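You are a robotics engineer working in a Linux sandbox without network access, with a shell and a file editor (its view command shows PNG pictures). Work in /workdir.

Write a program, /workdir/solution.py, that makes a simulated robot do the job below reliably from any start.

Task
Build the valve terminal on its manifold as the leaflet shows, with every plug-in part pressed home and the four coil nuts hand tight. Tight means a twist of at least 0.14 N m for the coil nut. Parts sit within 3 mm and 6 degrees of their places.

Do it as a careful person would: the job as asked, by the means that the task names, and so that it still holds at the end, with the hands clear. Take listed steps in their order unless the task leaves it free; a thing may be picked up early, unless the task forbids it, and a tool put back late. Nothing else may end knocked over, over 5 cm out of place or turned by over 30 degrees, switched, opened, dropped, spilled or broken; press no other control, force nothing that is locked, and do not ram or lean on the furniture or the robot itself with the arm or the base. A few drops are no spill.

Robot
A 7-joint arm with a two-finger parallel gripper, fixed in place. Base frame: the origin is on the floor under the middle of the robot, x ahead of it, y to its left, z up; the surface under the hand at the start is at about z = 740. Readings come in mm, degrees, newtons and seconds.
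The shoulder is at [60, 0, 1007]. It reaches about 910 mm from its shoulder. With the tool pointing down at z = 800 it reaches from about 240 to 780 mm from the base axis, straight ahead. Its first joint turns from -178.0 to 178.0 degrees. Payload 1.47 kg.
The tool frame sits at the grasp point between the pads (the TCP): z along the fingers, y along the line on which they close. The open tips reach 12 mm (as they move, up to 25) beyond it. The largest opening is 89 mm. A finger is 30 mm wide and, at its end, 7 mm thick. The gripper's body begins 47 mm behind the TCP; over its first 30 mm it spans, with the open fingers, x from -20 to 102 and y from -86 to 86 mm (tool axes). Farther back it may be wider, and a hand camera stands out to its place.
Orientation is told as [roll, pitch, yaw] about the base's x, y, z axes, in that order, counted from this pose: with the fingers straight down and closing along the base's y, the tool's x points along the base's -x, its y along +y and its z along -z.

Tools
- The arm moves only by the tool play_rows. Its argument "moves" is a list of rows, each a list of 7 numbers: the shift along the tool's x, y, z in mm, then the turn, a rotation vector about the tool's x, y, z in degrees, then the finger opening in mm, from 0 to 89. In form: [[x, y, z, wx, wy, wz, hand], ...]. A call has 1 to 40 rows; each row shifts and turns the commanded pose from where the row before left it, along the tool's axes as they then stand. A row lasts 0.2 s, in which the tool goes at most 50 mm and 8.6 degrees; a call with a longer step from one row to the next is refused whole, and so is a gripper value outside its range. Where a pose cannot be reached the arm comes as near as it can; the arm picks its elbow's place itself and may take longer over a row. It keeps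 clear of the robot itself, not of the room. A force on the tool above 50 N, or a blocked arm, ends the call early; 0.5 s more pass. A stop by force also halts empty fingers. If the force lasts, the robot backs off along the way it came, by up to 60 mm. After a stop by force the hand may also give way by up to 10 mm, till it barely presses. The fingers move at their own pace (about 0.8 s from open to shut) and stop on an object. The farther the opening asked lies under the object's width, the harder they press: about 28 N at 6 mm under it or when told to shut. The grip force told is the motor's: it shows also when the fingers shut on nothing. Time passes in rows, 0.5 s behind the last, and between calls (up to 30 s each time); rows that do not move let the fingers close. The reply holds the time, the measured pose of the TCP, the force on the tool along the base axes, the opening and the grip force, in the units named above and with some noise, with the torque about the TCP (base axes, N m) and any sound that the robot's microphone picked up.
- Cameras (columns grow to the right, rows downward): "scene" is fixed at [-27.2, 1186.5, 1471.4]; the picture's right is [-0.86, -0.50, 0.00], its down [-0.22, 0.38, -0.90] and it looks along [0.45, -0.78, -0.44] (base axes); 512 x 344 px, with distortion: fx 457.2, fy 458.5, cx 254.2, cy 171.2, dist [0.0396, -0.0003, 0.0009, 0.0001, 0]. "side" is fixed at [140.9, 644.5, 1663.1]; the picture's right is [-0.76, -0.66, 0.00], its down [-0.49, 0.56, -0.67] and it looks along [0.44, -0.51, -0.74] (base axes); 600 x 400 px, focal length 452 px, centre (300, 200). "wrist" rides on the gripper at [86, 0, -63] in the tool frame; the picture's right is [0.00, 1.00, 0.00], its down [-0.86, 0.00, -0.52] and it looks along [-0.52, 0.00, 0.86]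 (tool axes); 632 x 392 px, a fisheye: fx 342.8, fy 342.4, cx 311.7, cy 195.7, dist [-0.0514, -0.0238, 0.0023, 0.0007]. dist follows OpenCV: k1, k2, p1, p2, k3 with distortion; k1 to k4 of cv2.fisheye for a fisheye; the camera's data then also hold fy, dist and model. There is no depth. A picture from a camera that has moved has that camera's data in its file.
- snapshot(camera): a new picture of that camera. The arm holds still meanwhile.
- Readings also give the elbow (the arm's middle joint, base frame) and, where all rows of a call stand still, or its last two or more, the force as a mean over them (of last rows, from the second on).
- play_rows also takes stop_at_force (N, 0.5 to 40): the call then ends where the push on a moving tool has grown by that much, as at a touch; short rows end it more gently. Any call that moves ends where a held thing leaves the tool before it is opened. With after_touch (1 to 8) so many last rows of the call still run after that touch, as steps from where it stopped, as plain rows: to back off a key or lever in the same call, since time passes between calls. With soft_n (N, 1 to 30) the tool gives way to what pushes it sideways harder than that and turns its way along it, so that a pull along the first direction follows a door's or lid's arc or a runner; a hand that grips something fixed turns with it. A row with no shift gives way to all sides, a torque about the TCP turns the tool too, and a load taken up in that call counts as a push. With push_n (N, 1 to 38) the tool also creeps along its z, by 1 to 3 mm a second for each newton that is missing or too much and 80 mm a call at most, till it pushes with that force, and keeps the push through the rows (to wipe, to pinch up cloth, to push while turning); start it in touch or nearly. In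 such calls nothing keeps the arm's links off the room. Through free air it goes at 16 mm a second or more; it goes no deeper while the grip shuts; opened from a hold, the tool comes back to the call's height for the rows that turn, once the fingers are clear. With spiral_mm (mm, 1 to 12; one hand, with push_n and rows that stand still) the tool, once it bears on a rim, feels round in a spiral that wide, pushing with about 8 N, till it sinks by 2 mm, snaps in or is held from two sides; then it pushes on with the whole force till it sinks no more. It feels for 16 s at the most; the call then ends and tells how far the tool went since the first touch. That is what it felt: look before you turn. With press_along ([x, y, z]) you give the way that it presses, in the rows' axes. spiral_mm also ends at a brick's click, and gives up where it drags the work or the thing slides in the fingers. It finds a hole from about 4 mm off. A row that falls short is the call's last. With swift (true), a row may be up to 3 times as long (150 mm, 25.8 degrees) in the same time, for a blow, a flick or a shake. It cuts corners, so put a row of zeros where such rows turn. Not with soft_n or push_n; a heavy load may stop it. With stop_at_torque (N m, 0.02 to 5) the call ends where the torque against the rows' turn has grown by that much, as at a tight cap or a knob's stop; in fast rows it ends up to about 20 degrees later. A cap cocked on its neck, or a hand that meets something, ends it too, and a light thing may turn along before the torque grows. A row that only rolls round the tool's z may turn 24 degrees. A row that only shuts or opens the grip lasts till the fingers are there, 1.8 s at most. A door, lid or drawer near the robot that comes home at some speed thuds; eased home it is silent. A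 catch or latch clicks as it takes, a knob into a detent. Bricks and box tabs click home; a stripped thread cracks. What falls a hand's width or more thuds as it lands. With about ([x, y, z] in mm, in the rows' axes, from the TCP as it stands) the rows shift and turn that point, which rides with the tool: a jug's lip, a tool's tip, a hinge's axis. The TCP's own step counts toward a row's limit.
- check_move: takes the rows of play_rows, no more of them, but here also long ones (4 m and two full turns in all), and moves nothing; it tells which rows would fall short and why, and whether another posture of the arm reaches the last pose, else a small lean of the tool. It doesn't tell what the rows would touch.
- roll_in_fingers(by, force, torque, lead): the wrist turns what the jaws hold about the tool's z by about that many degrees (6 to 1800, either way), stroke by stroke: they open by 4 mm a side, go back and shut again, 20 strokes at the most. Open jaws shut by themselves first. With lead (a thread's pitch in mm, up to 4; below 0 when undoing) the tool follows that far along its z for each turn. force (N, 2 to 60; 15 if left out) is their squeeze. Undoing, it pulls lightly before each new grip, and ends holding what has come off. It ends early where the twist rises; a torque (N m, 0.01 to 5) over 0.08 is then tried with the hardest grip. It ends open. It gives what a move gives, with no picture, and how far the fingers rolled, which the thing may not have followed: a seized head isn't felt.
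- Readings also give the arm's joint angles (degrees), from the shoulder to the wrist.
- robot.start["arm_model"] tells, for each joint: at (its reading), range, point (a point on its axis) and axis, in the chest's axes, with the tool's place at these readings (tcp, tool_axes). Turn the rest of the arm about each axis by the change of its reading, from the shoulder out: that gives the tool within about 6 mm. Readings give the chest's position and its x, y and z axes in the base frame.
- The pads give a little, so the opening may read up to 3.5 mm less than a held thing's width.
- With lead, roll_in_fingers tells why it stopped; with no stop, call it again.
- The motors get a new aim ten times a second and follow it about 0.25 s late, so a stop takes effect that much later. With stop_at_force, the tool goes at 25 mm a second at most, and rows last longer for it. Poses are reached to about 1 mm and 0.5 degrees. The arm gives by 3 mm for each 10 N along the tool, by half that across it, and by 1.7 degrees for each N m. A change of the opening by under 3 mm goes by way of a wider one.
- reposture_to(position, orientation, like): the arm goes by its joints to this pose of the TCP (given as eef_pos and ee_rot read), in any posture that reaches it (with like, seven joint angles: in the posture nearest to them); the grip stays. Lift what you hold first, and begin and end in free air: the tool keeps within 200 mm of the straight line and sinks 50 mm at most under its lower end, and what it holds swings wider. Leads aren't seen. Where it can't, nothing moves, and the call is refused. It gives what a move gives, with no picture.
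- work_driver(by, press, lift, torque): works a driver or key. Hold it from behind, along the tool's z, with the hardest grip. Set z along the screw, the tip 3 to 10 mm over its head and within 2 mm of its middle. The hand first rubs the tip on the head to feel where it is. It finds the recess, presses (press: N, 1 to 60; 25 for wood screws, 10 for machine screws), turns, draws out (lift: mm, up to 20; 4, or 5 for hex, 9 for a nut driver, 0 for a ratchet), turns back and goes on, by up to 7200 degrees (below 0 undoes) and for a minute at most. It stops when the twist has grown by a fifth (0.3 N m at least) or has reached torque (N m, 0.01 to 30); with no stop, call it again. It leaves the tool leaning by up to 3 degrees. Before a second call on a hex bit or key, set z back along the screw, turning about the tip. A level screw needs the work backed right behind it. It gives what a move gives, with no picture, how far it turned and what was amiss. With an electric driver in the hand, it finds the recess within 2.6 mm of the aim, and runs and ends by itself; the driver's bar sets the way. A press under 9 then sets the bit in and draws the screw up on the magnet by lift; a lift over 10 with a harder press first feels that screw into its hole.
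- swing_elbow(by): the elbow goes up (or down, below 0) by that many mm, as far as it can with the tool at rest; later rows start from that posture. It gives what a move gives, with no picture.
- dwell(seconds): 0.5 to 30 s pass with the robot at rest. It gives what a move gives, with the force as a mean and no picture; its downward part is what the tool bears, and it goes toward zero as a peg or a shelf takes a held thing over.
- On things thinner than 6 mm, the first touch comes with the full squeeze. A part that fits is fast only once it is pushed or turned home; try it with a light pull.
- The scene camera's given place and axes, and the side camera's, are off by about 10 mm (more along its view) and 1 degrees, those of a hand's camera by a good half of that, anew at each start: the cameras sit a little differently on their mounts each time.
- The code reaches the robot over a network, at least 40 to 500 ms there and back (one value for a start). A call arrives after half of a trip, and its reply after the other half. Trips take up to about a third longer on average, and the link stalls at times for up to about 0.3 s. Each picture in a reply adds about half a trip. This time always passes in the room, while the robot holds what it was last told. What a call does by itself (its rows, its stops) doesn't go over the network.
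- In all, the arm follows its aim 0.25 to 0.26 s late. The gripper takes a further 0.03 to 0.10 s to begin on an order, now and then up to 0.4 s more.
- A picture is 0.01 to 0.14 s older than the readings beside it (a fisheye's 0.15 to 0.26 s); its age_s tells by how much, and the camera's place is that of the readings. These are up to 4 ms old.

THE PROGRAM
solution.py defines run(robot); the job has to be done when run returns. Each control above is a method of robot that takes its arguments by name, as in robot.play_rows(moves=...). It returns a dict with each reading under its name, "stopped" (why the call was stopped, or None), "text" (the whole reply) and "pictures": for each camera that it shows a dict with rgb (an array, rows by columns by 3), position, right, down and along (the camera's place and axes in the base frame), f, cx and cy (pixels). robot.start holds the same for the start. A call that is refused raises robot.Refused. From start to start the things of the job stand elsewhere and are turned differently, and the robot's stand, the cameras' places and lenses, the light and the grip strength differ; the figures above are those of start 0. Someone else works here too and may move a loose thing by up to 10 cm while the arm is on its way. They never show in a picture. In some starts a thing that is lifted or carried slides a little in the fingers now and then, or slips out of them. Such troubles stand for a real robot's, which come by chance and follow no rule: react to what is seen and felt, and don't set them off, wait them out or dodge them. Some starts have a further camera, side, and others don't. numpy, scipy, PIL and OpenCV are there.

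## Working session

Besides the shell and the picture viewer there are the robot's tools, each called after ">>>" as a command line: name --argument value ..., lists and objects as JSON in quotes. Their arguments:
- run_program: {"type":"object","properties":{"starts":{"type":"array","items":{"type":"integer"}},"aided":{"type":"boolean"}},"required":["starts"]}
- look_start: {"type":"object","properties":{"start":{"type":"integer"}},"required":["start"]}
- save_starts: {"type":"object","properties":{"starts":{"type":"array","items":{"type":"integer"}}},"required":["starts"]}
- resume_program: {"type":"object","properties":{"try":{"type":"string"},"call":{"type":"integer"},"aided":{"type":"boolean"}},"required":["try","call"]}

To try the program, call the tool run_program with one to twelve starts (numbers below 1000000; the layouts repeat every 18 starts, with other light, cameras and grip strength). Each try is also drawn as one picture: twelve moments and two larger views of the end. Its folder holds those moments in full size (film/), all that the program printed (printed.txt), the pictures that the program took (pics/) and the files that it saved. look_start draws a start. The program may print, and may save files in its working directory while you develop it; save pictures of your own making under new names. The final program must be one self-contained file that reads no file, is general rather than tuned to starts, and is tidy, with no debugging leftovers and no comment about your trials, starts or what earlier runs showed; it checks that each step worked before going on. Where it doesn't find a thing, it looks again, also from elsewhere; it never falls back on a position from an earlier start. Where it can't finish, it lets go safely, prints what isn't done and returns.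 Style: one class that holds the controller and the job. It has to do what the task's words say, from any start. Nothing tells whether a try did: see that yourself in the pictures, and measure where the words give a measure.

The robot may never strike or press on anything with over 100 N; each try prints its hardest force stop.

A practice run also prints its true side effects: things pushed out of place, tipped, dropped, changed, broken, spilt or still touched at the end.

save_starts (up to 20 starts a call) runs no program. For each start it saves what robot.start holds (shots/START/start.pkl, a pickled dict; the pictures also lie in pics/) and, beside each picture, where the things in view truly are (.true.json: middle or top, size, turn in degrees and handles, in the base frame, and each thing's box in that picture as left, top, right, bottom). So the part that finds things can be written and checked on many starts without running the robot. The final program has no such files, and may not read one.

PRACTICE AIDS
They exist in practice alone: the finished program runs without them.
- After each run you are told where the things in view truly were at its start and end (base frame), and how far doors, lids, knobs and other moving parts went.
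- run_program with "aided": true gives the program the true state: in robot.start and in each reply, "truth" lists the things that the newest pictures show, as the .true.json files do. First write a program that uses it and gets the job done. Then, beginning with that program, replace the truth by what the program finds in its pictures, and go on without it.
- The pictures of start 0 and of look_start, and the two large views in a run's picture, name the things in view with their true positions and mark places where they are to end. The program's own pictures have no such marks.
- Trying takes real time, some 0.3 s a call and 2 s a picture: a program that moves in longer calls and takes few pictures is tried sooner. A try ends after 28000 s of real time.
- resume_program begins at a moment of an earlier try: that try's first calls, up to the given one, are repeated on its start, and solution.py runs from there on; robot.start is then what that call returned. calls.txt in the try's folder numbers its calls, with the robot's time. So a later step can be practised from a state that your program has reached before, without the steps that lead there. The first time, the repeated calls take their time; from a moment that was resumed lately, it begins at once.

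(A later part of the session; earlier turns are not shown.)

View /workdir/v/m.png

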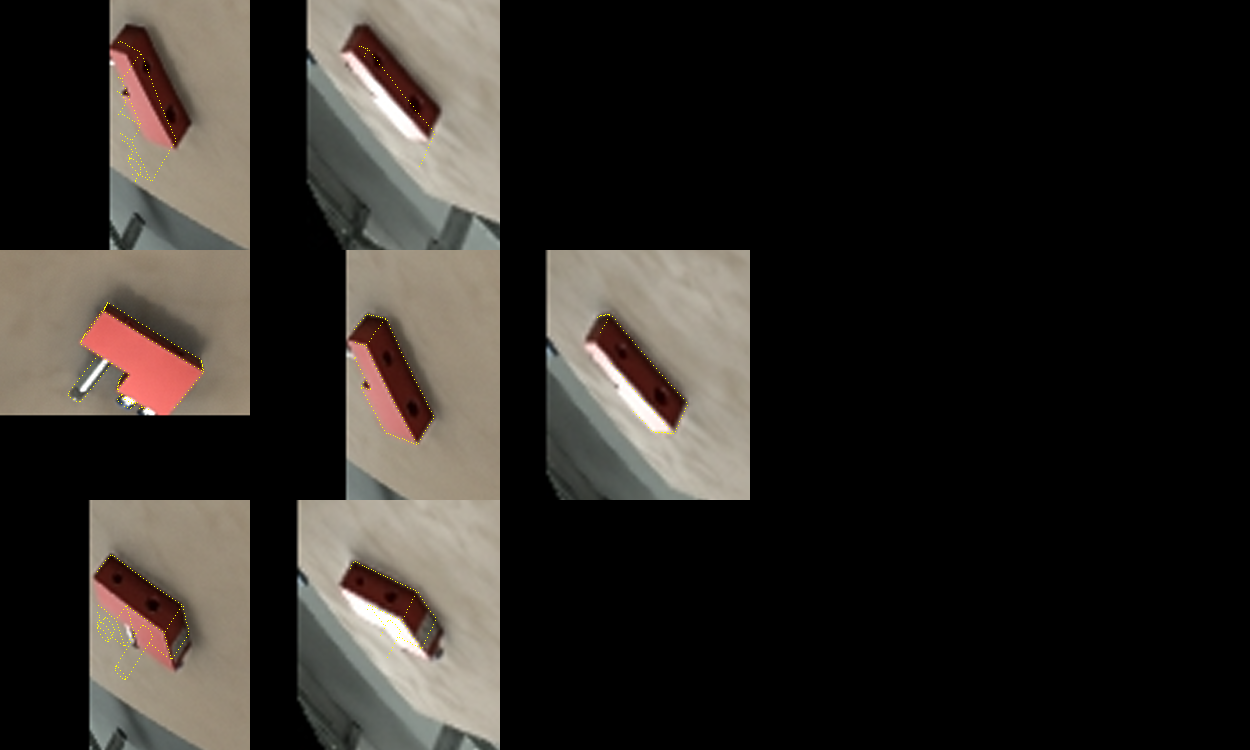

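```bash
cd /workdir; ls; wc -l core.py find.py plan.py job.py hooks.py
```

```text
__pycache__
a.txt
b.txt
ba0.py
build.sh
cal0.npy
cal0b.npy
cal2.pkl
cal_all.pkl
calall.py
cam.py
col1.py
col2.py
col3.py
col4.py
collect_proto.py
cols.npy
core.py
core_old.py
data
dev.py
ex.py
find.py
find_old.py
findman_proto.py
fitman.py
fitparts.py
fix.pkl
geo.py
hooks.py
job.py
man_rough.pkl
mont.py
mosaic.py
od.py
pics
plan.py
plan_old.py
rp.py
runs
shots
solution.py
start0
t1.py
t10.py
t11.py
t12.py
t13.py
t14.py
t15.py
t16.py
t17.py
t18.py
t19.py
t2.py
t3.py
t4.py
t5.py
t6.py
t7.py
t8.py
t9.py
v
  480 core.py
  226 find.py
  231 plan.py
  453 job.py
   82 hooks.py
 1472 total
```

```bash
cd /workdir; cat job.py
```

```text
# ---------------------------------------------------------------- the job

STILL = np.zeros(6)
TIGHT = 0.19  # N m; the task asks for 0.14


class ValveTerminal:
    """Controls the arm and does the job.  A step that fails raises RuntimeError and is tried again."""

    def __init__(self, robot):
        self.robot, self.opening, self.mount, self.balance = robot, 89, np.eye(4), None
        self.manifold, self.furnishings, self.loose, self.built = None, [], [], []
        self.held, self.sounds, self.surveys, self.unsure = None, "", 0, True
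        self.steps = list(STEPS)
        self.read(robot.start)
        self.aim = self.tool

    # ------------------------------------------------------------ moving

    def read(self, reply):
        self.reply = reply
        self.tool = pose_of(Rotation.from_euler("xyz", reply["ee_rot"], degrees=True).as_matrix() @ DOWN, reply["eef_pos"])
        self.twist = to_polar(self.tool, 180 - reply["joint angles"][6])[5]
        self.sounds += str(reply.get("heard", ""))

    def play(self, rows, **options):
        """Plays rows of shifts and turns; tells whether something stopped them."""
        for first in range(0, len(rows), 40):
            batch = rows[first:first + 40]
            self.read(self.robot.play_rows(moves=[[*map(float, row), float(self.opening)] for row in batch], **options))
            for row in batch:
                self.aim = self.aim @ pose_of(turn(row[3:]), row[:3])
            lag = inv(self.aim) @ self.tool
            if self.reply["stopped"] or norm(lag[:3, 3]) > 3 or norm(turn_of(lag)) > 2:
                self.aim = self.tool
            if self.held and self.reply["width"] < self.held.width / 2:
                self.held, self.unsure = None, True
                raise RuntimeError("it slipped out of the fingers")
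            if self.reply["stopped"]:
                return True
        return False

    def move(self, *poses, step=48, **options):
        return self.play(rows_along([self.aim, *poses], step) + [STILL], **options)

    def rise(self, height):
        self.move(shifted(self.aim, height * UP))

    def set_fingers(self, opening):
        self.opening = opening
        self.play([STILL] * 2)

    def settle_at(self, pose):
        """Corrects the aim till the tool stands at the pose."""
        for _ in range(4):
            error, twist = (pose - self.tool)[:3, 3], turn_of(pose @ inv(self.tool))
            if norm(error[:2]) < 0.35 and abs(error[2]) < 0.8 and norm(twist) < 0.45:
                break
            self.move(pose_of(turn(twist) @ self.aim[:3, :3], self.aim[:3, 3] + error))

    def push_down(self, force, rows=8, **options):
        down = [float(value) for value in -self.aim[2, :3]]
        self.play([STILL] * rows, push_n=force, press_along=down, **options)

    def terrain(self, without=None):
        fixed = [make_thing(shape, self.manifold) for shape in (MANIFOLD_OUTLINE, PIN_ROWS, CARTONS, WALLS)]
        return make_terrain([thing for thing in fixed + self.furnishings + self.built + self.loose if thing is not without], self.manifold[2, 3])

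    def route_to(self, goal, terrain):
        load = apply(inv(self.held.hold), self.held.part.shape.corners) if self.held else np.zeros((0, 3))
        return route(terrain, self.aim, self.twist, goal, self.held.width if self.held else self.opening, load)

    def reaches(self, poses):
        rows = rows_along(poses, np.inf, np.inf)
        return "would fall short" not in self.robot.check_move(moves=[[*map(float, row), float(self.opening)] for row in rows])

    def travel(self, goal, terrain):
        poses = self.route_to(goal, terrain)
        if not self.reaches(poses):
            raise RuntimeError("the arm does not get there")
        if self.move(*poses[1:], goal) or norm((self.tool - goal)[:3, 3]) > 8:
            raise RuntimeError("the arm was stopped on its way")

    def hover(self, tool, terrain, opening, back):
        """The tool's pose drawn back along the fingers, and raised if that is too low to travel."""
        tool = shifted(tool, -back * tool[:3, 2])
        return shifted(tool, max(0, -headroom(terrain, tool[None], opening)[0]) * UP)

    # ------------------------------------------------------------ looking

    def look(self):
        picture = self.robot.snapshot(camera="wrist")["pictures"]["wrist"]
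        return make_view(picture, self.tool, self.reply["width"], self.mount)

    def looks(self, shots):
        """Pictures from those of the (eye, target, twist) shots that the arm reaches."""
        terrain, views = self.terrain(), []
        if self.opening < 89:
            self.move(self.hover(self.aim, terrain, 89, 0))
            self.set_fingers(89)
        for shot in shots:
            poses = self.route_to(viewpoint(terrain, *shot), terrain)
            if self.reaches(poses):
                if self.move(*poses[1:], poses[-1]):
                    raise RuntimeError("the arm was stopped on its way")
                views.append(self.look())
        return views

    def ring(self, target, twists, distance):
        """Shots of the target from several sides, each with the fingers pointing down."""
        sights = [(upright_tool(target, twist) @ CAMERA)[:3, 2] for twist in twists]
        return [(target - distance * sight, target, twist) for sight, twist in zip(sights, twists)]

    def rate(self, views):
        """Rates the views' pixels for the paints of loose things."""
        clutter = [(make_thing(MANIFOLD_OUTLINE, self.manifold), ("grey", "white", "black", "tray")),
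                   (make_thing(PIN_ROWS, self.manifold), ("brass", "yellow"))]
        clutter += [(thing, {prism[3] for prism in thing.shape.prisms}) for thing in self.built]
        for view in views:
            rate_paints(view, self.balance)
            mask_paints(view, clutter)

    def find_manifold(self):
        """Finds the manifold, and on it calibrates the hand camera's mount and colours."""
        bench = 740
        view = make_view(self.robot.start["pictures"]["wrist"], self.tool, self.reply["width"], self.mount)
        sure, pose = find_manifold(view, bench)
        for around in (0, 25, -25, 0):
            if sure < 1:
                place = from_polar(around, 330, bench + 330, 0, 0, 0)[:3, 3]
                self.robot.reposture_to(position=place.tolist(), orientation=[0, 0, around])
                self.read(self.robot.dwell(seconds=0.5))
                self.aim = self.tool
                sure, pose = max((sure, pose), find_manifold(self.look(), bench), key=lambda found: found[0])
        self.manifold = pose
        self.furnishings = [make_thing(shape, pose @ start) for shape, start in FURNISHINGS]
        near, far = apply(pose, np.array([(0, 60, 30), (0, -80, 30)]))
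        shots = self.ring(near, (30, 90, 170), 190) + self.ring(far, (190, 270, 330), 190)
        close = self.looks(shots if self.twist < 180 else shots[::-1])
        views = close + self.looks(self.survey_shots())
        pose, _, mount = fit_edges(MANIFOLD, pose, views, (50, 50, 0.01, 0.01, 0.01, 5), (25, 20, 16, 12, 9, 6, 4), mount=np.eye(4))
        self.manifold, met, self.mount = fit_edges(MANIFOLD, pose, views, (50, 50, 5, 0.01, 0.01, 5), (3, 3, 2, 2, 2), mount=mount)
        if met < 0.6:
            raise RuntimeError("the manifold was not found")
        self.balance = colour_balance(close, self.manifold)
        self.survey(views)

    def survey_shots(self):
        """Two passes along the bench; each survey looks from slightly different places."""
        spots = np.linspace(-480, 480, 7) + (0, -50, 50)[self.surveys % 3]
        height = (300, 270)[self.surveys % 2]
        passes = [[(*apply(self.manifold, np.array([(eye, y, height), (target, y * 1.03, 0)])), twist) for y in ys]
                  for eye, target, twist, ys in ((-150, -70, 90, spots), (100, 110, 270, spots[::-1]))]
        return passes[0] + passes[1] if self.twist < 180 else (passes[0] + passes[1])[::-1]

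    def survey(self, views=None):
        """Finds the trays, the leaflet and all loose parts anew."""
        if views is None:
            ends = apply(self.manifold, np.array([(0, 90, 30), (0, -110, 30)]))
            views = self.looks(self.survey_shots() + [shot for end in ends for shot in self.ring(end, (90, 180, 270), 220)])
        self.surveys += 1
        self.rate(views)
        for thing in self.furnishings:
            thing.pose, met = find_furnishing(thing.shape, thing.pose, views)
        self.loose = []
        self.search(views, apply(self.manifold, grid(np.arange(-330, 330, 4), np.arange(-610, 590, 4), [0])).reshape(165, -1, 3))
        self.unsure = False

    def look_round(self, place):
        """Finds anew the loose parts round a place, from close by."""
        views = self.looks(self.ring(place, (60, 130, 230, 300) if self.twist < 180 else (300, 230, 130, 60), 230))
        self.rate(views)
        self.loose = [part for part in self.loose if abs(middle_of(part) - place)[:2].max() > 70]
        self.search(views, place + grid(np.arange(-140, 141, 4), np.arange(-140, 141, 4), [0]).reshape(71, -1, 3))
        self.unsure = bool(self.missing())

    def missing(self):
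        return Counter(kind for kind, _ in self.steps) - Counter(part.kind for part in self.loose)

    def search(self, views, places):
        outline, leaflet = make_thing(MANIFOLD_OUTLINE, self.manifold), make_thing(LEAFLET_OUTLINE, self.furnishings[0].pose)
        for view in views:
            mask_paints(view, [(thing, PAINTS) for thing in (leaflet, make_thing(CARTONS, self.manifold), make_thing(BEYOND_BENCH, self.manifold))])
        floor = make_terrain([outline] + self.furnishings[1:] + self.built, self.manifold[2, 3], (0, -3))
        self.loose += find_parts(views, self.missing(), places, floor, [outline, leaflet], self.built + self.loose)

    def others(self, thing):
        return [other for other in [make_thing(MANIFOLD_OUTLINE, self.manifold)] + self.built + self.loose if other is not thing]

    def confirm(self, part):
        """Whether a picture shows the part where it is believed to lie; if so its pose is refined."""
        view, others = self.look(), self.others(part)
        steps = grid(np.arange(-4, 5), np.arange(-4, 5), [0], [0], [0], np.arange(-6, 7, 2))
        support = seek_edges(part.shape, part.pose, view, steps, np.eye(3), others) - 0.004 * norm(steps, axis=1)
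        start = nudged(part.shape, part.pose, steps[support.argmax()])
        pose, met, _ = fit_edges(part.shape, start, [view], (2, 2, 0.01, 0.01, 0.01, 3), (4, 3, 3), others)
        self.rate([view])
        rate, _ = agreement(make_thing(part.shape, pose), [view])
        if met + rate / 200 < 0.5 or rate < 0:
            return False
        part.pose = pose
        return True

    def look_in_hand(self):
        """Measures how the part sits between the fingers, where it may have slid or turned."""
        view, shape, axes = self.look(), self.held.part.shape, self.tool[:3, :3]
        pose = self.tool @ inv(self.held.hold)
        steps = grid(np.arange(-10, 11), [0], np.arange(-6, 17), [0], np.arange(-25, 26, 2.5), [0])
        support = seek_edges(shape, pose, view, steps, axes) - 0.02 * np.sqrt(norm(steps * (1, 0, 1, 0, 0.4, 0), axis=1))
        start = nudged(shape, pose, steps[support.argmax()], axes)
        pose, met, _ = fit_edges(shape, start, [view], (0.3, 0.1, 0.3, 0.1, 1, 0.1), (5, 4, 3), axes=axes)
        if met > 0.35:
            self.held.hold = inv(pose) @ self.tool
        return met > 0.35

    def inspect(self, thing):
        """How high a built part stands over its place and how far it is turned; inf if it is not seen there."""
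        terrain = self.terrain()
        if self.opening < 89:
            self.move(self.hover(self.aim, terrain, 89, 0))
            self.set_fingers(89)
        view, = self.looks(self.ring(middle_of(thing), [np.clip(self.twist, 40, 320)], 165)) or [self.look()]
        steps = grid([0], [0], np.arange(-2, 14, 0.5), [0], [0], [0] if thing.shape.round else np.arange(-12, 13, 1.5))
        support = seek_edges(thing.shape, thing.pose, view, steps, np.eye(3), self.others(thing))
        start = nudged(thing.shape, thing.pose, steps[support.argmax()])
        pose, met, _ = fit_edges(thing.shape, start, [view], (0.1, 0.1, 1, 0.1, 0.1, 2), (3, 3), self.others(thing))
        return (pose[2, 3] - thing.pose[2, 3], turn_of(pose @ inv(thing.pose))[2]) if met > 0.35 else (np.inf, 0)

    # ------------------------------------------------------------ handling parts

    def plan_grasps(self, parts, goal):
        """Grasps of any of the parts, best first; skewed ones only where no straight one fits."""
        terrains = [(part, self.terrain(part)) for part in parts]
        grasps = [grasp for part, terrain in terrains for grasp in grasps_of(part, terrain, goal)]
        if len(grasps) < 20 and not parts[0].shape.round:
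            grasps += [grasp for part, terrain in terrains for skew in (12, -12, 24, -24, 36, -36) for grasp in grasps_of(part, terrain, goal, skew)]
        return sorted(grasps, key=lambda grasp: grasp.cost)

    def reachable_grasp(self, grasps):
        """The first of the grasps that the arm reaches, with the poses that lead over it."""
        terrain, refused = self.terrain(), []
        for grasp in grasps:
            if len(refused) < 12 and all(norm(turn_of(inv(grasp.tool) @ tool)) > 12 for tool in refused):
                self.opening = max(grasp.opening, 50)
                poses = self.route_to(self.hover(grasp.tool, terrain, self.opening, 70), terrain)
                if self.reaches(poses + [shifted(grasp.tool, 50 * UP), grasp.tool]):
                    return grasp, poses
                refused.append(grasp.tool)
        raise RuntimeError("the arm reaches no grasp")

    def pick(self, grasps):
        """Looks at a part once more from close by, grasps it and lifts it."""
        grasp, poses = self.reachable_grasp(grasps)
        part, before = grasp.part, grasp.part.pose
        if self.move(*poses[1:], poses[-1]):
            raise RuntimeError("the arm was stopped on its way")
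        if not self.confirm(part):
            self.look_round(middle_of(part))
            raise RuntimeError("it is not where it was")
        moved = middle_of(part) - apply(before, part.shape.middle)[0]
        tool = shifted(grasp.tool, moved) if part.shape.round and abs(before[2, 2]) > 0.9 else part.pose @ inv(before) @ grasp.tool
        approach = unit(UP - tool[:3, 1] * tool[2, 1])
        self.opening = grasp.opening
        over = shifted(tool, 20 * approach + (max(self.aim[2, 3] - tool[2, 3], 60) - 20) * UP)
        self.move(over)
        self.settle_at(over)
        self.move(shifted(tool, 20 * approach), tool, stop_at_force=6)
        if norm((self.tool - tool)[:3, 3]) < 3.5:
            self.set_fingers(0)
        if not -4.5 < self.reply["width"] - grasp.width < 2.5:
            self.set_fingers(grasp.opening)
            self.rise(80)
            self.look_round(middle_of(part))
            raise RuntimeError("the fingers did not close on it")
        error = inv(tool) @ self.tool
        grasp.hold = grasp.hold @ pose_of(turn(turn_of(error) * LEFT), error[:3, 3] * (1, 0, 1))
        self.loose = [other for other in self.loose if other is not part]
        self.held = grasp
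        self.move(shifted(self.aim, 15 * UP), step=6)

    def release(self):
        width, self.held = self.held.width, None
        self.set_fingers(min(width + RELEASE, 89))

    def park(self):
        """Sets the held part down on a bare place."""
        terrain, part = self.terrain(), self.held.part
        for spot in open_spots(terrain, self.manifold, self.tool[:3, 3])[:200:20]:
            cost, pose = parking(terrain, self.held, spot)
            if np.isfinite(cost) and self.reaches(self.route_to(shifted(pose @ self.held.hold, 70 * UP), terrain)):
                break
        self.travel(shifted(pose @ self.held.hold, 70 * UP), terrain)
        self.look_in_hand()
        tool = pose @ self.held.hold
        self.move(shifted(tool, 50 * UP))
        self.settle_at(shifted(tool, 50 * UP))
        if not self.move(shifted(tool, 4 * UP), stop_at_force=3):
            self.move(shifted(tool, -4 * UP), step=1, stop_at_force=1.5)
        self.loose.append(make_thing(part.shape, pose, part.kind))
        self.release()
        self.rise(70)

    def bring_over(self, goal):
        """Takes the held part to just over where it enters; gives the tool's pose at home, or None if it needs a regrasp."""
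        terrain, entry = self.terrain(), self.held.part.shape.entry
        over = shifted(goal, 5 * UP) if self.held.part.kind == "nut" else goal
        for first in (True, False):
            cost, tool = placing(terrain, self.held, over)
            if not np.isfinite(cost):
                return None
            if self.held.part.kind == "nut":
                tool = min(spins(PARTS["nut"], over) @ self.held.hold, key=lambda tool: abs(to_polar(tool)[5] - 340))
            tool = shifted(tool, (goal - over)[:3, 3])
            if first:
                self.travel(shifted(tool, (entry + 45) * UP), terrain)
                if not self.look_in_hand():
                    return None
                seen = tool
        if self.held.part.shape.round:
            tool = min(spins(self.held.part.shape, goal) @ self.held.hold, key=lambda tool: norm(turn_of(tool @ inv(seen))))
        self.move(shifted(tool, (entry + 45) * UP))
        self.move(shifted(tool, (entry + 8) * UP), stop_at_force=3)
        self.settle_at(shifted(tool, (entry + 2.5) * UP))
        return tool

    def plug_in(self, tool):
        """Feels the held part onto its pins or into its port and presses it home; tells whether it snapped in."""
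        entry, is_coil, self.sounds = self.held.part.shape.entry, self.held.part.kind == "coil", ""
        self.push_down(8 if is_coil else 12, 12 if is_coil else 8, spiral_mm=4)
        if "snap" not in self.sounds:
            self.push_down(8 if is_coil else 13, soft_n=2)
        if "snap" not in self.sounds and self.tool[2, 3] - tool[2, 3] > max(entry - 4, 2.5):
            self.rise(40)
            raise RuntimeError("it did not go in")
        self.release()
        self.rise(60)
        return "snap" in self.sounds

    def press(self, thing):
        """Presses a built part home with the closed finger tips."""
        terrain, skin = self.terrain(), apply(thing.pose, thing.shape.skin)
        top = skin[skin[:, 2] > skin[:, 2].max() - 1].mean(0)
        top[2] = height_at(terrain, top, 5)
        tool = pose_of(self.manifold[:3, :3] @ turn(180 * UP) @ DOWN, top + tip_depth(0) * UP)
        self.opening = 0
        self.travel(shifted(tool, 35 * UP), terrain)
        self.move(shifted(tool, 2 * UP), stop_at_force=3)
        self.push_down(16)
        self.rise(50)

    def roll(self, degrees, step, axis=UP, **options):
        count = int(abs(degrees) / step) + 1
        return self.play([np.r_[0, 0, 0, axis * degrees / count]] * count + [STILL] * 2, **options)

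    def start_nut(self):
        """Gives the held nut its first turn, about its own axis; it has caught the thread if it sinks."""
        nut = inv(self.held.hold)
        self.push_down(3, 6)
        height = self.tool[2, 3]
        self.roll(320, 8.3, -nut[:3, 2], about=nut[:3, 3].tolist(), push_n=3, press_along=(-nut[:3, 2]).tolist(), stop_at_torque=0.1)
        if height - self.tool[2, 3] < 0.4:
            self.rise(40)
            raise RuntimeError("it did not catch the thread")
        self.held = None

    def regrip_nut(self, goal, twist, opening):
        """Takes a new hold of a nut on its thread, with the finger tips well above the coil."""
        self.set_fingers(34)
        tool = upright_tool(goal[:3, 3] + (6 + tip_depth(22)) * UP, twist)
        self.rise(4)
        self.roll(self.twist - twist, 23)
        self.move(tool)
        self.settle_at(tool)
        self.set_fingers(opening)
        if abs(self.reply["width"] - 21) > 3:
            raise RuntimeError("the nut is not on its thread")

    def tighten(self, goal):
        """Runs a started nut down with a light grip, then tightens it slowly with a firm one."""
        for _ in range(12):
            self.regrip_nut(goal, 345, 18)
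            if self.roll(330, 23, push_n=3, stop_at_torque=0.07):
                self.regrip_nut(goal, 200, 0)
                idle = self.reply["ft_torque"][2]
                self.roll(50, 1.4, stop_at_torque=TIGHT)
                if abs(self.reply["ft_torque"][2] - idle) > 0.16:
                    self.set_fingers(34)
                    return self.rise(60)
        raise RuntimeError("the nut does not get tight")

    # ------------------------------------------------------------ the steps

    def fetch(self, kind, goal):
        """Picks up a part of this kind, after looking for it if need be."""
        for _ in range(3):
            if self.unsure or not any(part.kind == kind for part in self.loose):
                self.survey()
        parts = [part for part in self.loose if part.kind == kind]
        if not parts:
            raise RuntimeError("it was not found")
        self.pick(self.plan_grasps(parts, shifted(goal, 5 * UP) if kind == "nut" else goal))

    def build_in(self, kind, goal):
        """One try at a step; tells whether the part is now in its place."""
        if not self.held:
            self.fetch(kind, goal)
        tool = self.bring_over(goal)
        if tool is None:
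            self.park()
            return False
        thing = make_thing(PARTS[kind], goal, kind)
        if kind == "nut":
            self.start_nut()
            self.tighten(goal)
            snapped = True
        else:
            snapped = self.plug_in(tool) or kind == "coil"
        self.built.append(thing)
        if not snapped:
            self.press(thing)
        height, yaw = self.inspect(thing)
        if height > 2.5:
            self.built.pop()
            self.look_round(middle_of(thing))
            raise RuntimeError("it does not sit in its place")
        return True

    def build(self):
        self.find_manifold()
        while self.steps:
            kind, place = self.steps[0]
            for _ in range(10):
                try:
                    if self.build_in(kind, self.manifold @ pose_of(place=place)):
                        break
                except (RuntimeError, self.robot.Refused) as trouble:
                    print(f"{kind}: {trouble}")
            else:
                raise RuntimeError(f"the {kind} could not be built in")
            self.steps.pop(0)

    def run(self):
        try:
            self.build()
        except (RuntimeError, self.robot.Refused) as trouble:
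            print(f"Stopped, as {trouble}. Not done: {', '.join(kind for kind, _ in self.steps)}.")
        self.rise(60)


def run(robot):
    ValveTerminal(robot).run()
```

```bash
cd /workdir; cat plan.py
```

```text
# ---------------------------------------------------------------- reach and room for the hand

SHOULDER = np.array([60.0, 0, 1007])
FULL_STRETCH = 642  # from the shoulder to the wrist


def wrist_of(tools):
    along = tools[..., :3, 2]
    flange = tools[..., :3, 3] - 247 * along
    return flange + 76 * unit(np.cross(np.cross(along, SHOULDER - flange), along))


def stretch(tools):
    return norm(wrist_of(tools) - SHOULDER, axis=-1)


def bearing(place):
    return np.degrees(np.arctan2(place[1], place[0] - SHOULDER[0]))


def to_polar(tool, near=180):
    """Bearing, radius, height, tilt (two values) and twist; the last joint stands at about 180 less the twist."""
    place = tool[:3, 3]
    axes = turn(-bearing(place) * UP) @ tool[:3, :3] @ DOWN
    tilt = turn_between(UP, axes[:, 2])
    twist = turn_of(turn(-tilt) @ axes)[2]
    return np.array([bearing(place), norm((place - SHOULDER)[:2]), place[2], *tilt[:2], near + (twist - near + 180) % 360 - 180])


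def from_polar(around, radius, height, tilt_x, tilt_y, twist):
    outward = turn(around * UP)
    return pose_of(outward @ turn((tilt_x, tilt_y, 0)) @ turn(twist * UP) @ DOWN, outward @ (radius, 0, height) + SHOULDER * AHEAD)


def upright_tool(place, twist):
    return pose_of(turn((bearing(place) + twist) * UP) @ DOWN, place)


def box_points(x0, x1, y0, y1, z0, z1, step):
    points = grid(*[np.linspace(a, b, int(np.ceil(abs(b - a) / step)) + 1) for a, b in ((x0, x1), (y0, y1), (z0, z1))])
    return points[((points == points.min(0)) | (points == points.max(0))).any(1)]


@functools.lru_cache(None)
def hand_points(width, opening):
    """Points on all that the fingers sweep between two openings, and on the rest of the hand."""
    fingers, body = [], [(20, 102, -25, 25, -90, -47), (-42, 42, -58, 58, -170, -85), (-70, -42, -28, 28, -150, -85),
                         (42, 75, -10, 10, -150, -90), (-45, 45, -45, 45, -290, -170)]
    for side in (-1, 1):
        for near, far, thick in FINGER_STEPS:
            (fingers if far < 40 else body).append((-15, 15, side * (width / 2 + 1.5), side * (opening / 2 + thick),
                                                    tip_depth(opening) - far, max(tip_depth(width), tip_depth(opening)) - near))
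        body.append((-20, 20, 0, side * (opening / 2 + 42), -85, -47))
    return np.vstack([box_points(*box, 4.5) for box in fingers]), np.vstack([box_points(*box, 15) for box in body])


def body_gap(terrain, tools, width, opening, margin=8):
    """The room under the gripper's body, the wrist and the forearm."""
    wrists = wrist_of(tools)
    forearm = wrists[:, None] + unit(SHOULDER - wrists)[:, None] * np.array([0, 60, 120, 180])[:, None]
    return np.minimum(gap_under(terrain, apply(tools, hand_points(width, opening)[1]), margin), gap_under(terrain, forearm, 45) - 55)


def tightness(terrain, tools, width, opening):
    """A cost for each tool pose: 0 with room to spare, inf where the hand does not fit."""
    fingers, room = apply(tools, hand_points(width, opening)[0]), body_gap(terrain, tools, width, opening)
    near, mid, far = (gap_under(terrain, fingers, margin) for margin in (1, 3, 5))
    cost = 0.2 * (4 - near).clip(0) + 1.2 * (mid < 1.2) + 0.3 * (far < 1.2) + 0.05 * (15 - room).clip(0)
    return np.where((near > 1.2) & (room > 2), cost, np.inf)


def strain(tools):
    """A cost for each tool pose: it grows near the ends of the arm's and the wrist's ranges, and is inf beyond them."""
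    places, along = tools[:, :3, 3], tools[:, :3, 2]
    outward = unit((places - SHOULDER) * (1, 1, 0))
    reach = np.maximum(stretch(tools), stretch(shifted(tools, 100 * UP)))
    camera_side = turn(turn_between(along, -UP)) @ tools[:, :3, :1]
    cost = (0.02 * (reach - 615).clip(0) + 0.02 * (300 - reach).clip(0) + 0.025 * (angle(camera_side[..., 0], outward) - 150).clip(0)
            + (angle(along, -UP) / 55) ** 2 + (-(along * outward).sum(1)).clip(0))
    return np.where((reach < FULL_STRETCH) & (angle(along, -UP) < 68), cost, np.inf)


def headroom(terrain, tools, opening, load=np.zeros((0, 3))):
    """How far the hand and its load may sink and still travel safely, also over parts not yet seen."""
    points = apply(tools, np.vstack([hand_points(opening, opening)[0][::3], load]))
    gaps = gap_under(terrain, points, 20) - 18, body_gap(terrain, tools, opening, opening, 20) - 15, points[..., 2].min(1) - terrain.bench - 68
    return np.min(gaps, 0)


def route(terrain, start, twist, goal, opening, load):
    """Poses that lead straight up, round the robot clear of everything, and straight down."""
    first, last = to_polar(start, twist), to_polar(goal)
    change = last - first
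    steps = max(norm(change[:3] * (first[1] / 57, 1, 1)) / 40, (abs(change[0] + change[5]) + norm(change[3:5])) / 7.5)
    shares, routes = np.linspace(0, 1, min(int(steps) + 2, 34)), []
    for inward in (0, 60, 120, 200):
        polar = first + shares[:, None] * change
        polar[:, 1] -= inward * np.sin(np.pi * shares)
        poses = np.array([from_polar(*values) for values in polar])
        cruise = (polar[:, 2] - headroom(terrain, poses, opening, load)).max()
        poses[:, 2, 3] = polar[:, 2].clip(cruise)
        routes.append((cruise + inward / 3 + 50 * (stretch(poses).max() - FULL_STRETCH).clip(0), poses))
    poses = min(routes, key=lambda option: option[0])[1]
    return [start, poses[0], *poses, poses[-1], goal]


def rows_along(poses, shift_limit=48, turn_limit=8.4):
    """Rows that lead through the poses; a repeated pose makes a row that stands still."""
    rows = []
    for step in inv(np.array(poses[:-1])) @ np.array(poses[1:]):
        shift, twist = step[:3, 3], turn_of(step)
        count = int(max(norm(shift) / shift_limit, norm(twist) / turn_limit)) + 1
        rows += [np.r_[shift @ turn(twist * i / count), twist] / count for i in range(count)]
    return rows


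def viewpoint(terrain, eye, target, twist):
    """The tool's pose that looks at the target from the eye, or from as near to it as the arm gets."""
    for _ in range(60):
        axes = (upright_tool(eye, twist) @ CAMERA)[:3, :3]
        tool = pose_of(turn(turn_between(axes[:, 2], target - eye)) @ axes, eye) @ inv(CAMERA)
        inward = unit((SHOULDER - eye) * (1, 1, 0))
        if norm((tool[:3, 3] - SHOULDER)[:2]) < 260 or stretch(tool) < 250:
            eye = eye - 12 * inward
        elif stretch(tool) > 615:
            eye = eye + 12 * inward
        elif headroom(terrain, tool[None], 89)[0] < 0:
            eye = eye + 8 * (inward + UP)
        else:
            break
    return tool


# ---------------------------------------------------------------- grasps

SPARE_OPENINGS = ((18, 0), (10, 0.3), (5, 1.2))  # how much wider than the part the fingers open, and the cost
RELEASE = 8  # how much the fingers open to let go
REGRASP = 3.5  # the cost of having to set a part down and take it anew


@functools.lru_cache(None)
def holds_of(kind):
    """The ways to hold a part: the tool's poses in the part's frame, the grips they belong to and their costs."""
    shape, holds = PARTS[kind], []
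    for grip, (closing, centre, width, most_lean) in enumerate(shape.grips):
        across = (shape.skin - centre) @ closing
        faces = [shape.skin[(abs(side * across - width / 2) < 0.9) & (side * shape.normals @ closing > 0.8)] for side in (-1, 1)]
        pitch, aside, depth, side = grid(np.arange(0, 360, 7.5), (0, -3, 3, -6, 6, -9, 9, -12, 12, -20, 20), (12, 9, 6, 3.5, 1.5, 0, -2, -4, -7, -12),
                                         (1,) if shape.round else (1, -1)).T
        axes = turn(pitch[:, None] * closing) @ np.c_[np.cross(closing, -UP), closing, -UP]
        axes[..., :2] *= side[:, None, None]
        tools = pose_of(axes, centre - axes[..., 0] * aside[:, None] - axes[..., 2] * (tip_depth(width) - depth)[:, None])
        back, shares, middles = inv(tools), [], []
        for face in faces:
            own = apply(back, face)
            on_pad = (abs(own[..., 0]) < 14) & (abs(own[..., 2] - tip_depth(width) + 19) < 18.5)
            shares.append(on_pad.sum(1) / on_pad.sum(1).max())
            middles.append(on_pad @ face / on_pad.sum(1).clip(1)[:, None])
        share, lever = np.minimum(*shares), norm(((middles[0] + middles[1]) / 2 - centre)[:, :2], axis=1)
        wider, lean = apply(back, shape.skin[abs(across) > width / 2 + 1][::2]), angle(axes[..., 2], -UP)
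        in_the_way = ((abs(wider[..., 0]) < 17) & (wider[..., 2] < tip_depth(width) + 2) & (abs(wider[..., 1]) < width / 2 + 18)).any(1)
        cost = 1.5 * (1 - share) ** 2 + 0.04 * lever + 0.02 * abs(aside) + 0.015 * abs(depth - 8) + 0.5 * grip + lean / 30 + REGRASP * (lean > most_lean)
        good = (share > 0.25) & ~in_the_way & (apply(back, shape.corners)[..., 2].min(1) > -40)
        holds.append((tools[good], np.full(good.sum(), grip), cost[good]))
    return [np.concatenate(column) for column in zip(*holds)]


def spins(shape, poses):
    """All poses that look the same as the given ones."""
    turns = pose_of(turn(np.arange(0, 360 if shape.round else 1, 15)[:, None] * UP))
    return (poses[..., None, :, :] @ turns).reshape(-1, 4, 4)


def placing(terrain, grasp, goal):
    """The cost of building a part in with this grasp (inf: it needs another) and the tool's pose for it."""
    tools = spins(grasp.part.shape, goal) @ grasp.hold
    if angle(grasp.hold[:3, 2], -UP) > grasp.most_lean:
        return np.inf, tools[0]
    costs = tightness(terrain, tools, grasp.width, grasp.width + RELEASE) + strain(tools) + 0.1 * (1 - tools[:, 0, 0])
    return costs.min(), tools[costs.argmin()]


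def grasps_of(part, terrain, goal, skew=0):
    """Grasps with room for the hand; with a skew, the closing fingers turn the part by that angle."""
    shape, (holds, grips, costs) = part.shape, holds_of(part.kind)
    tools = (spins(shape, nudged(shape, part.pose, (0, 0, 0, 0, 0, skew)))[:, None] @ holds).reshape(-1, 4, 4)
    index = np.flatnonzero((abs(tools[:, 2, 1]) < 0.6) & (tools[:, 2, 2] < -0.37))
    tools, index = tools[index], index % len(holds)
    costs = costs[index] + strain(tools) + 3 * abs(tools[:, 2, 1]) + abs(skew) / 10
    order, grasps, at_goal = np.argsort(costs)[:np.isfinite(costs).sum()], [], {}
    for start in range(0, len(order), 150):
        batch = order[start:start + 150]
        if len(grasps) >= 60 and costs[batch[0]] > min(grasp.cost for grasp in grasps):
            break
        for grip in np.unique(grips[index[batch]]):
            some, (_, _, width, most_lean) = batch[grips[index[batch]] == grip], shape.grips[grip]
            span = round(2 * abs(apply(inv(tools[some[0]]) @ part.pose, shape.corners)[:, 1]).max()) if skew else width
            openings = [min(span + spare, 89) for spare, _ in SPARE_OPENINGS]
            some = some[np.isfinite(tightness(terrain, tools[some], width, openings[-1])) & (span < 85)]
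            extra = np.array([tightness(terrain, tools[some], width, opening) for opening in openings]).T + np.array(SPARE_OPENINGS)[:, 1]
            for i, more in zip(some, extra):
                grasp = SimpleNamespace(part=part, tool=tools[i], hold=holds[index[i]], width=width, most_lean=most_lean,
                                        opening=openings[more.argmin()], cost=costs[i] + more.min())
                if goal is not None and index[i] not in at_goal and angle(grasp.hold[:3, 2], -UP) <= most_lean:
                    at_goal[index[i]] = min(placing(terrain, grasp, goal)[0], REGRASP)
                grasp.cost += at_goal.get(index[i], 0)
                grasps.append(grasp)
    return grasps


def open_spots(terrain, manifold, near):
    """Bare places on the bench in easy reach, those with the most room round them first."""
    room = cv2.distanceTransform(np.uint8(terrain.layers[0] == 0), cv2.DIST_L2, 3)
    spots = apply(manifold, grid(np.arange(-260, 180, 20), np.arange(-500, 501, 20), [0]))
    radius = norm((spots - SHOULDER)[:, :2], axis=1)
    worth = room[cells_of(spots)].clip(0, 100) - (abs(radius - 480) - 90).clip(0) - 0.03 * norm(spots - near, axis=1)
    return spots[np.argsort(-worth)]


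def parking(terrain, grasp, spot):
    """The cost of setting a held part down at the spot, as upright as it safely stands, and its pose there."""
    shape = grasp.part.shape
    poses = spins(shape, resting(shape, lying_axes(shape), spot))
    tools, tilts = poses @ grasp.hold, angle(poses[:, :3, 2], UP)
    costs = strain(tools) + 6 * abs(tools[:, 2, 1]) + tilts / 20 + 20 * (shape.topples & (tilts < 5))
    best = np.argsort(costs)[:80]
    costs = costs[best] + np.min([tightness(terrain, shifted(tools[best], drop * UP), grasp.width, grasp.width + RELEASE) + drop / 2
                                  for drop in (1, 4, 8)], 0)
    return costs.min(), poses[best[costs.argmin()]]
```

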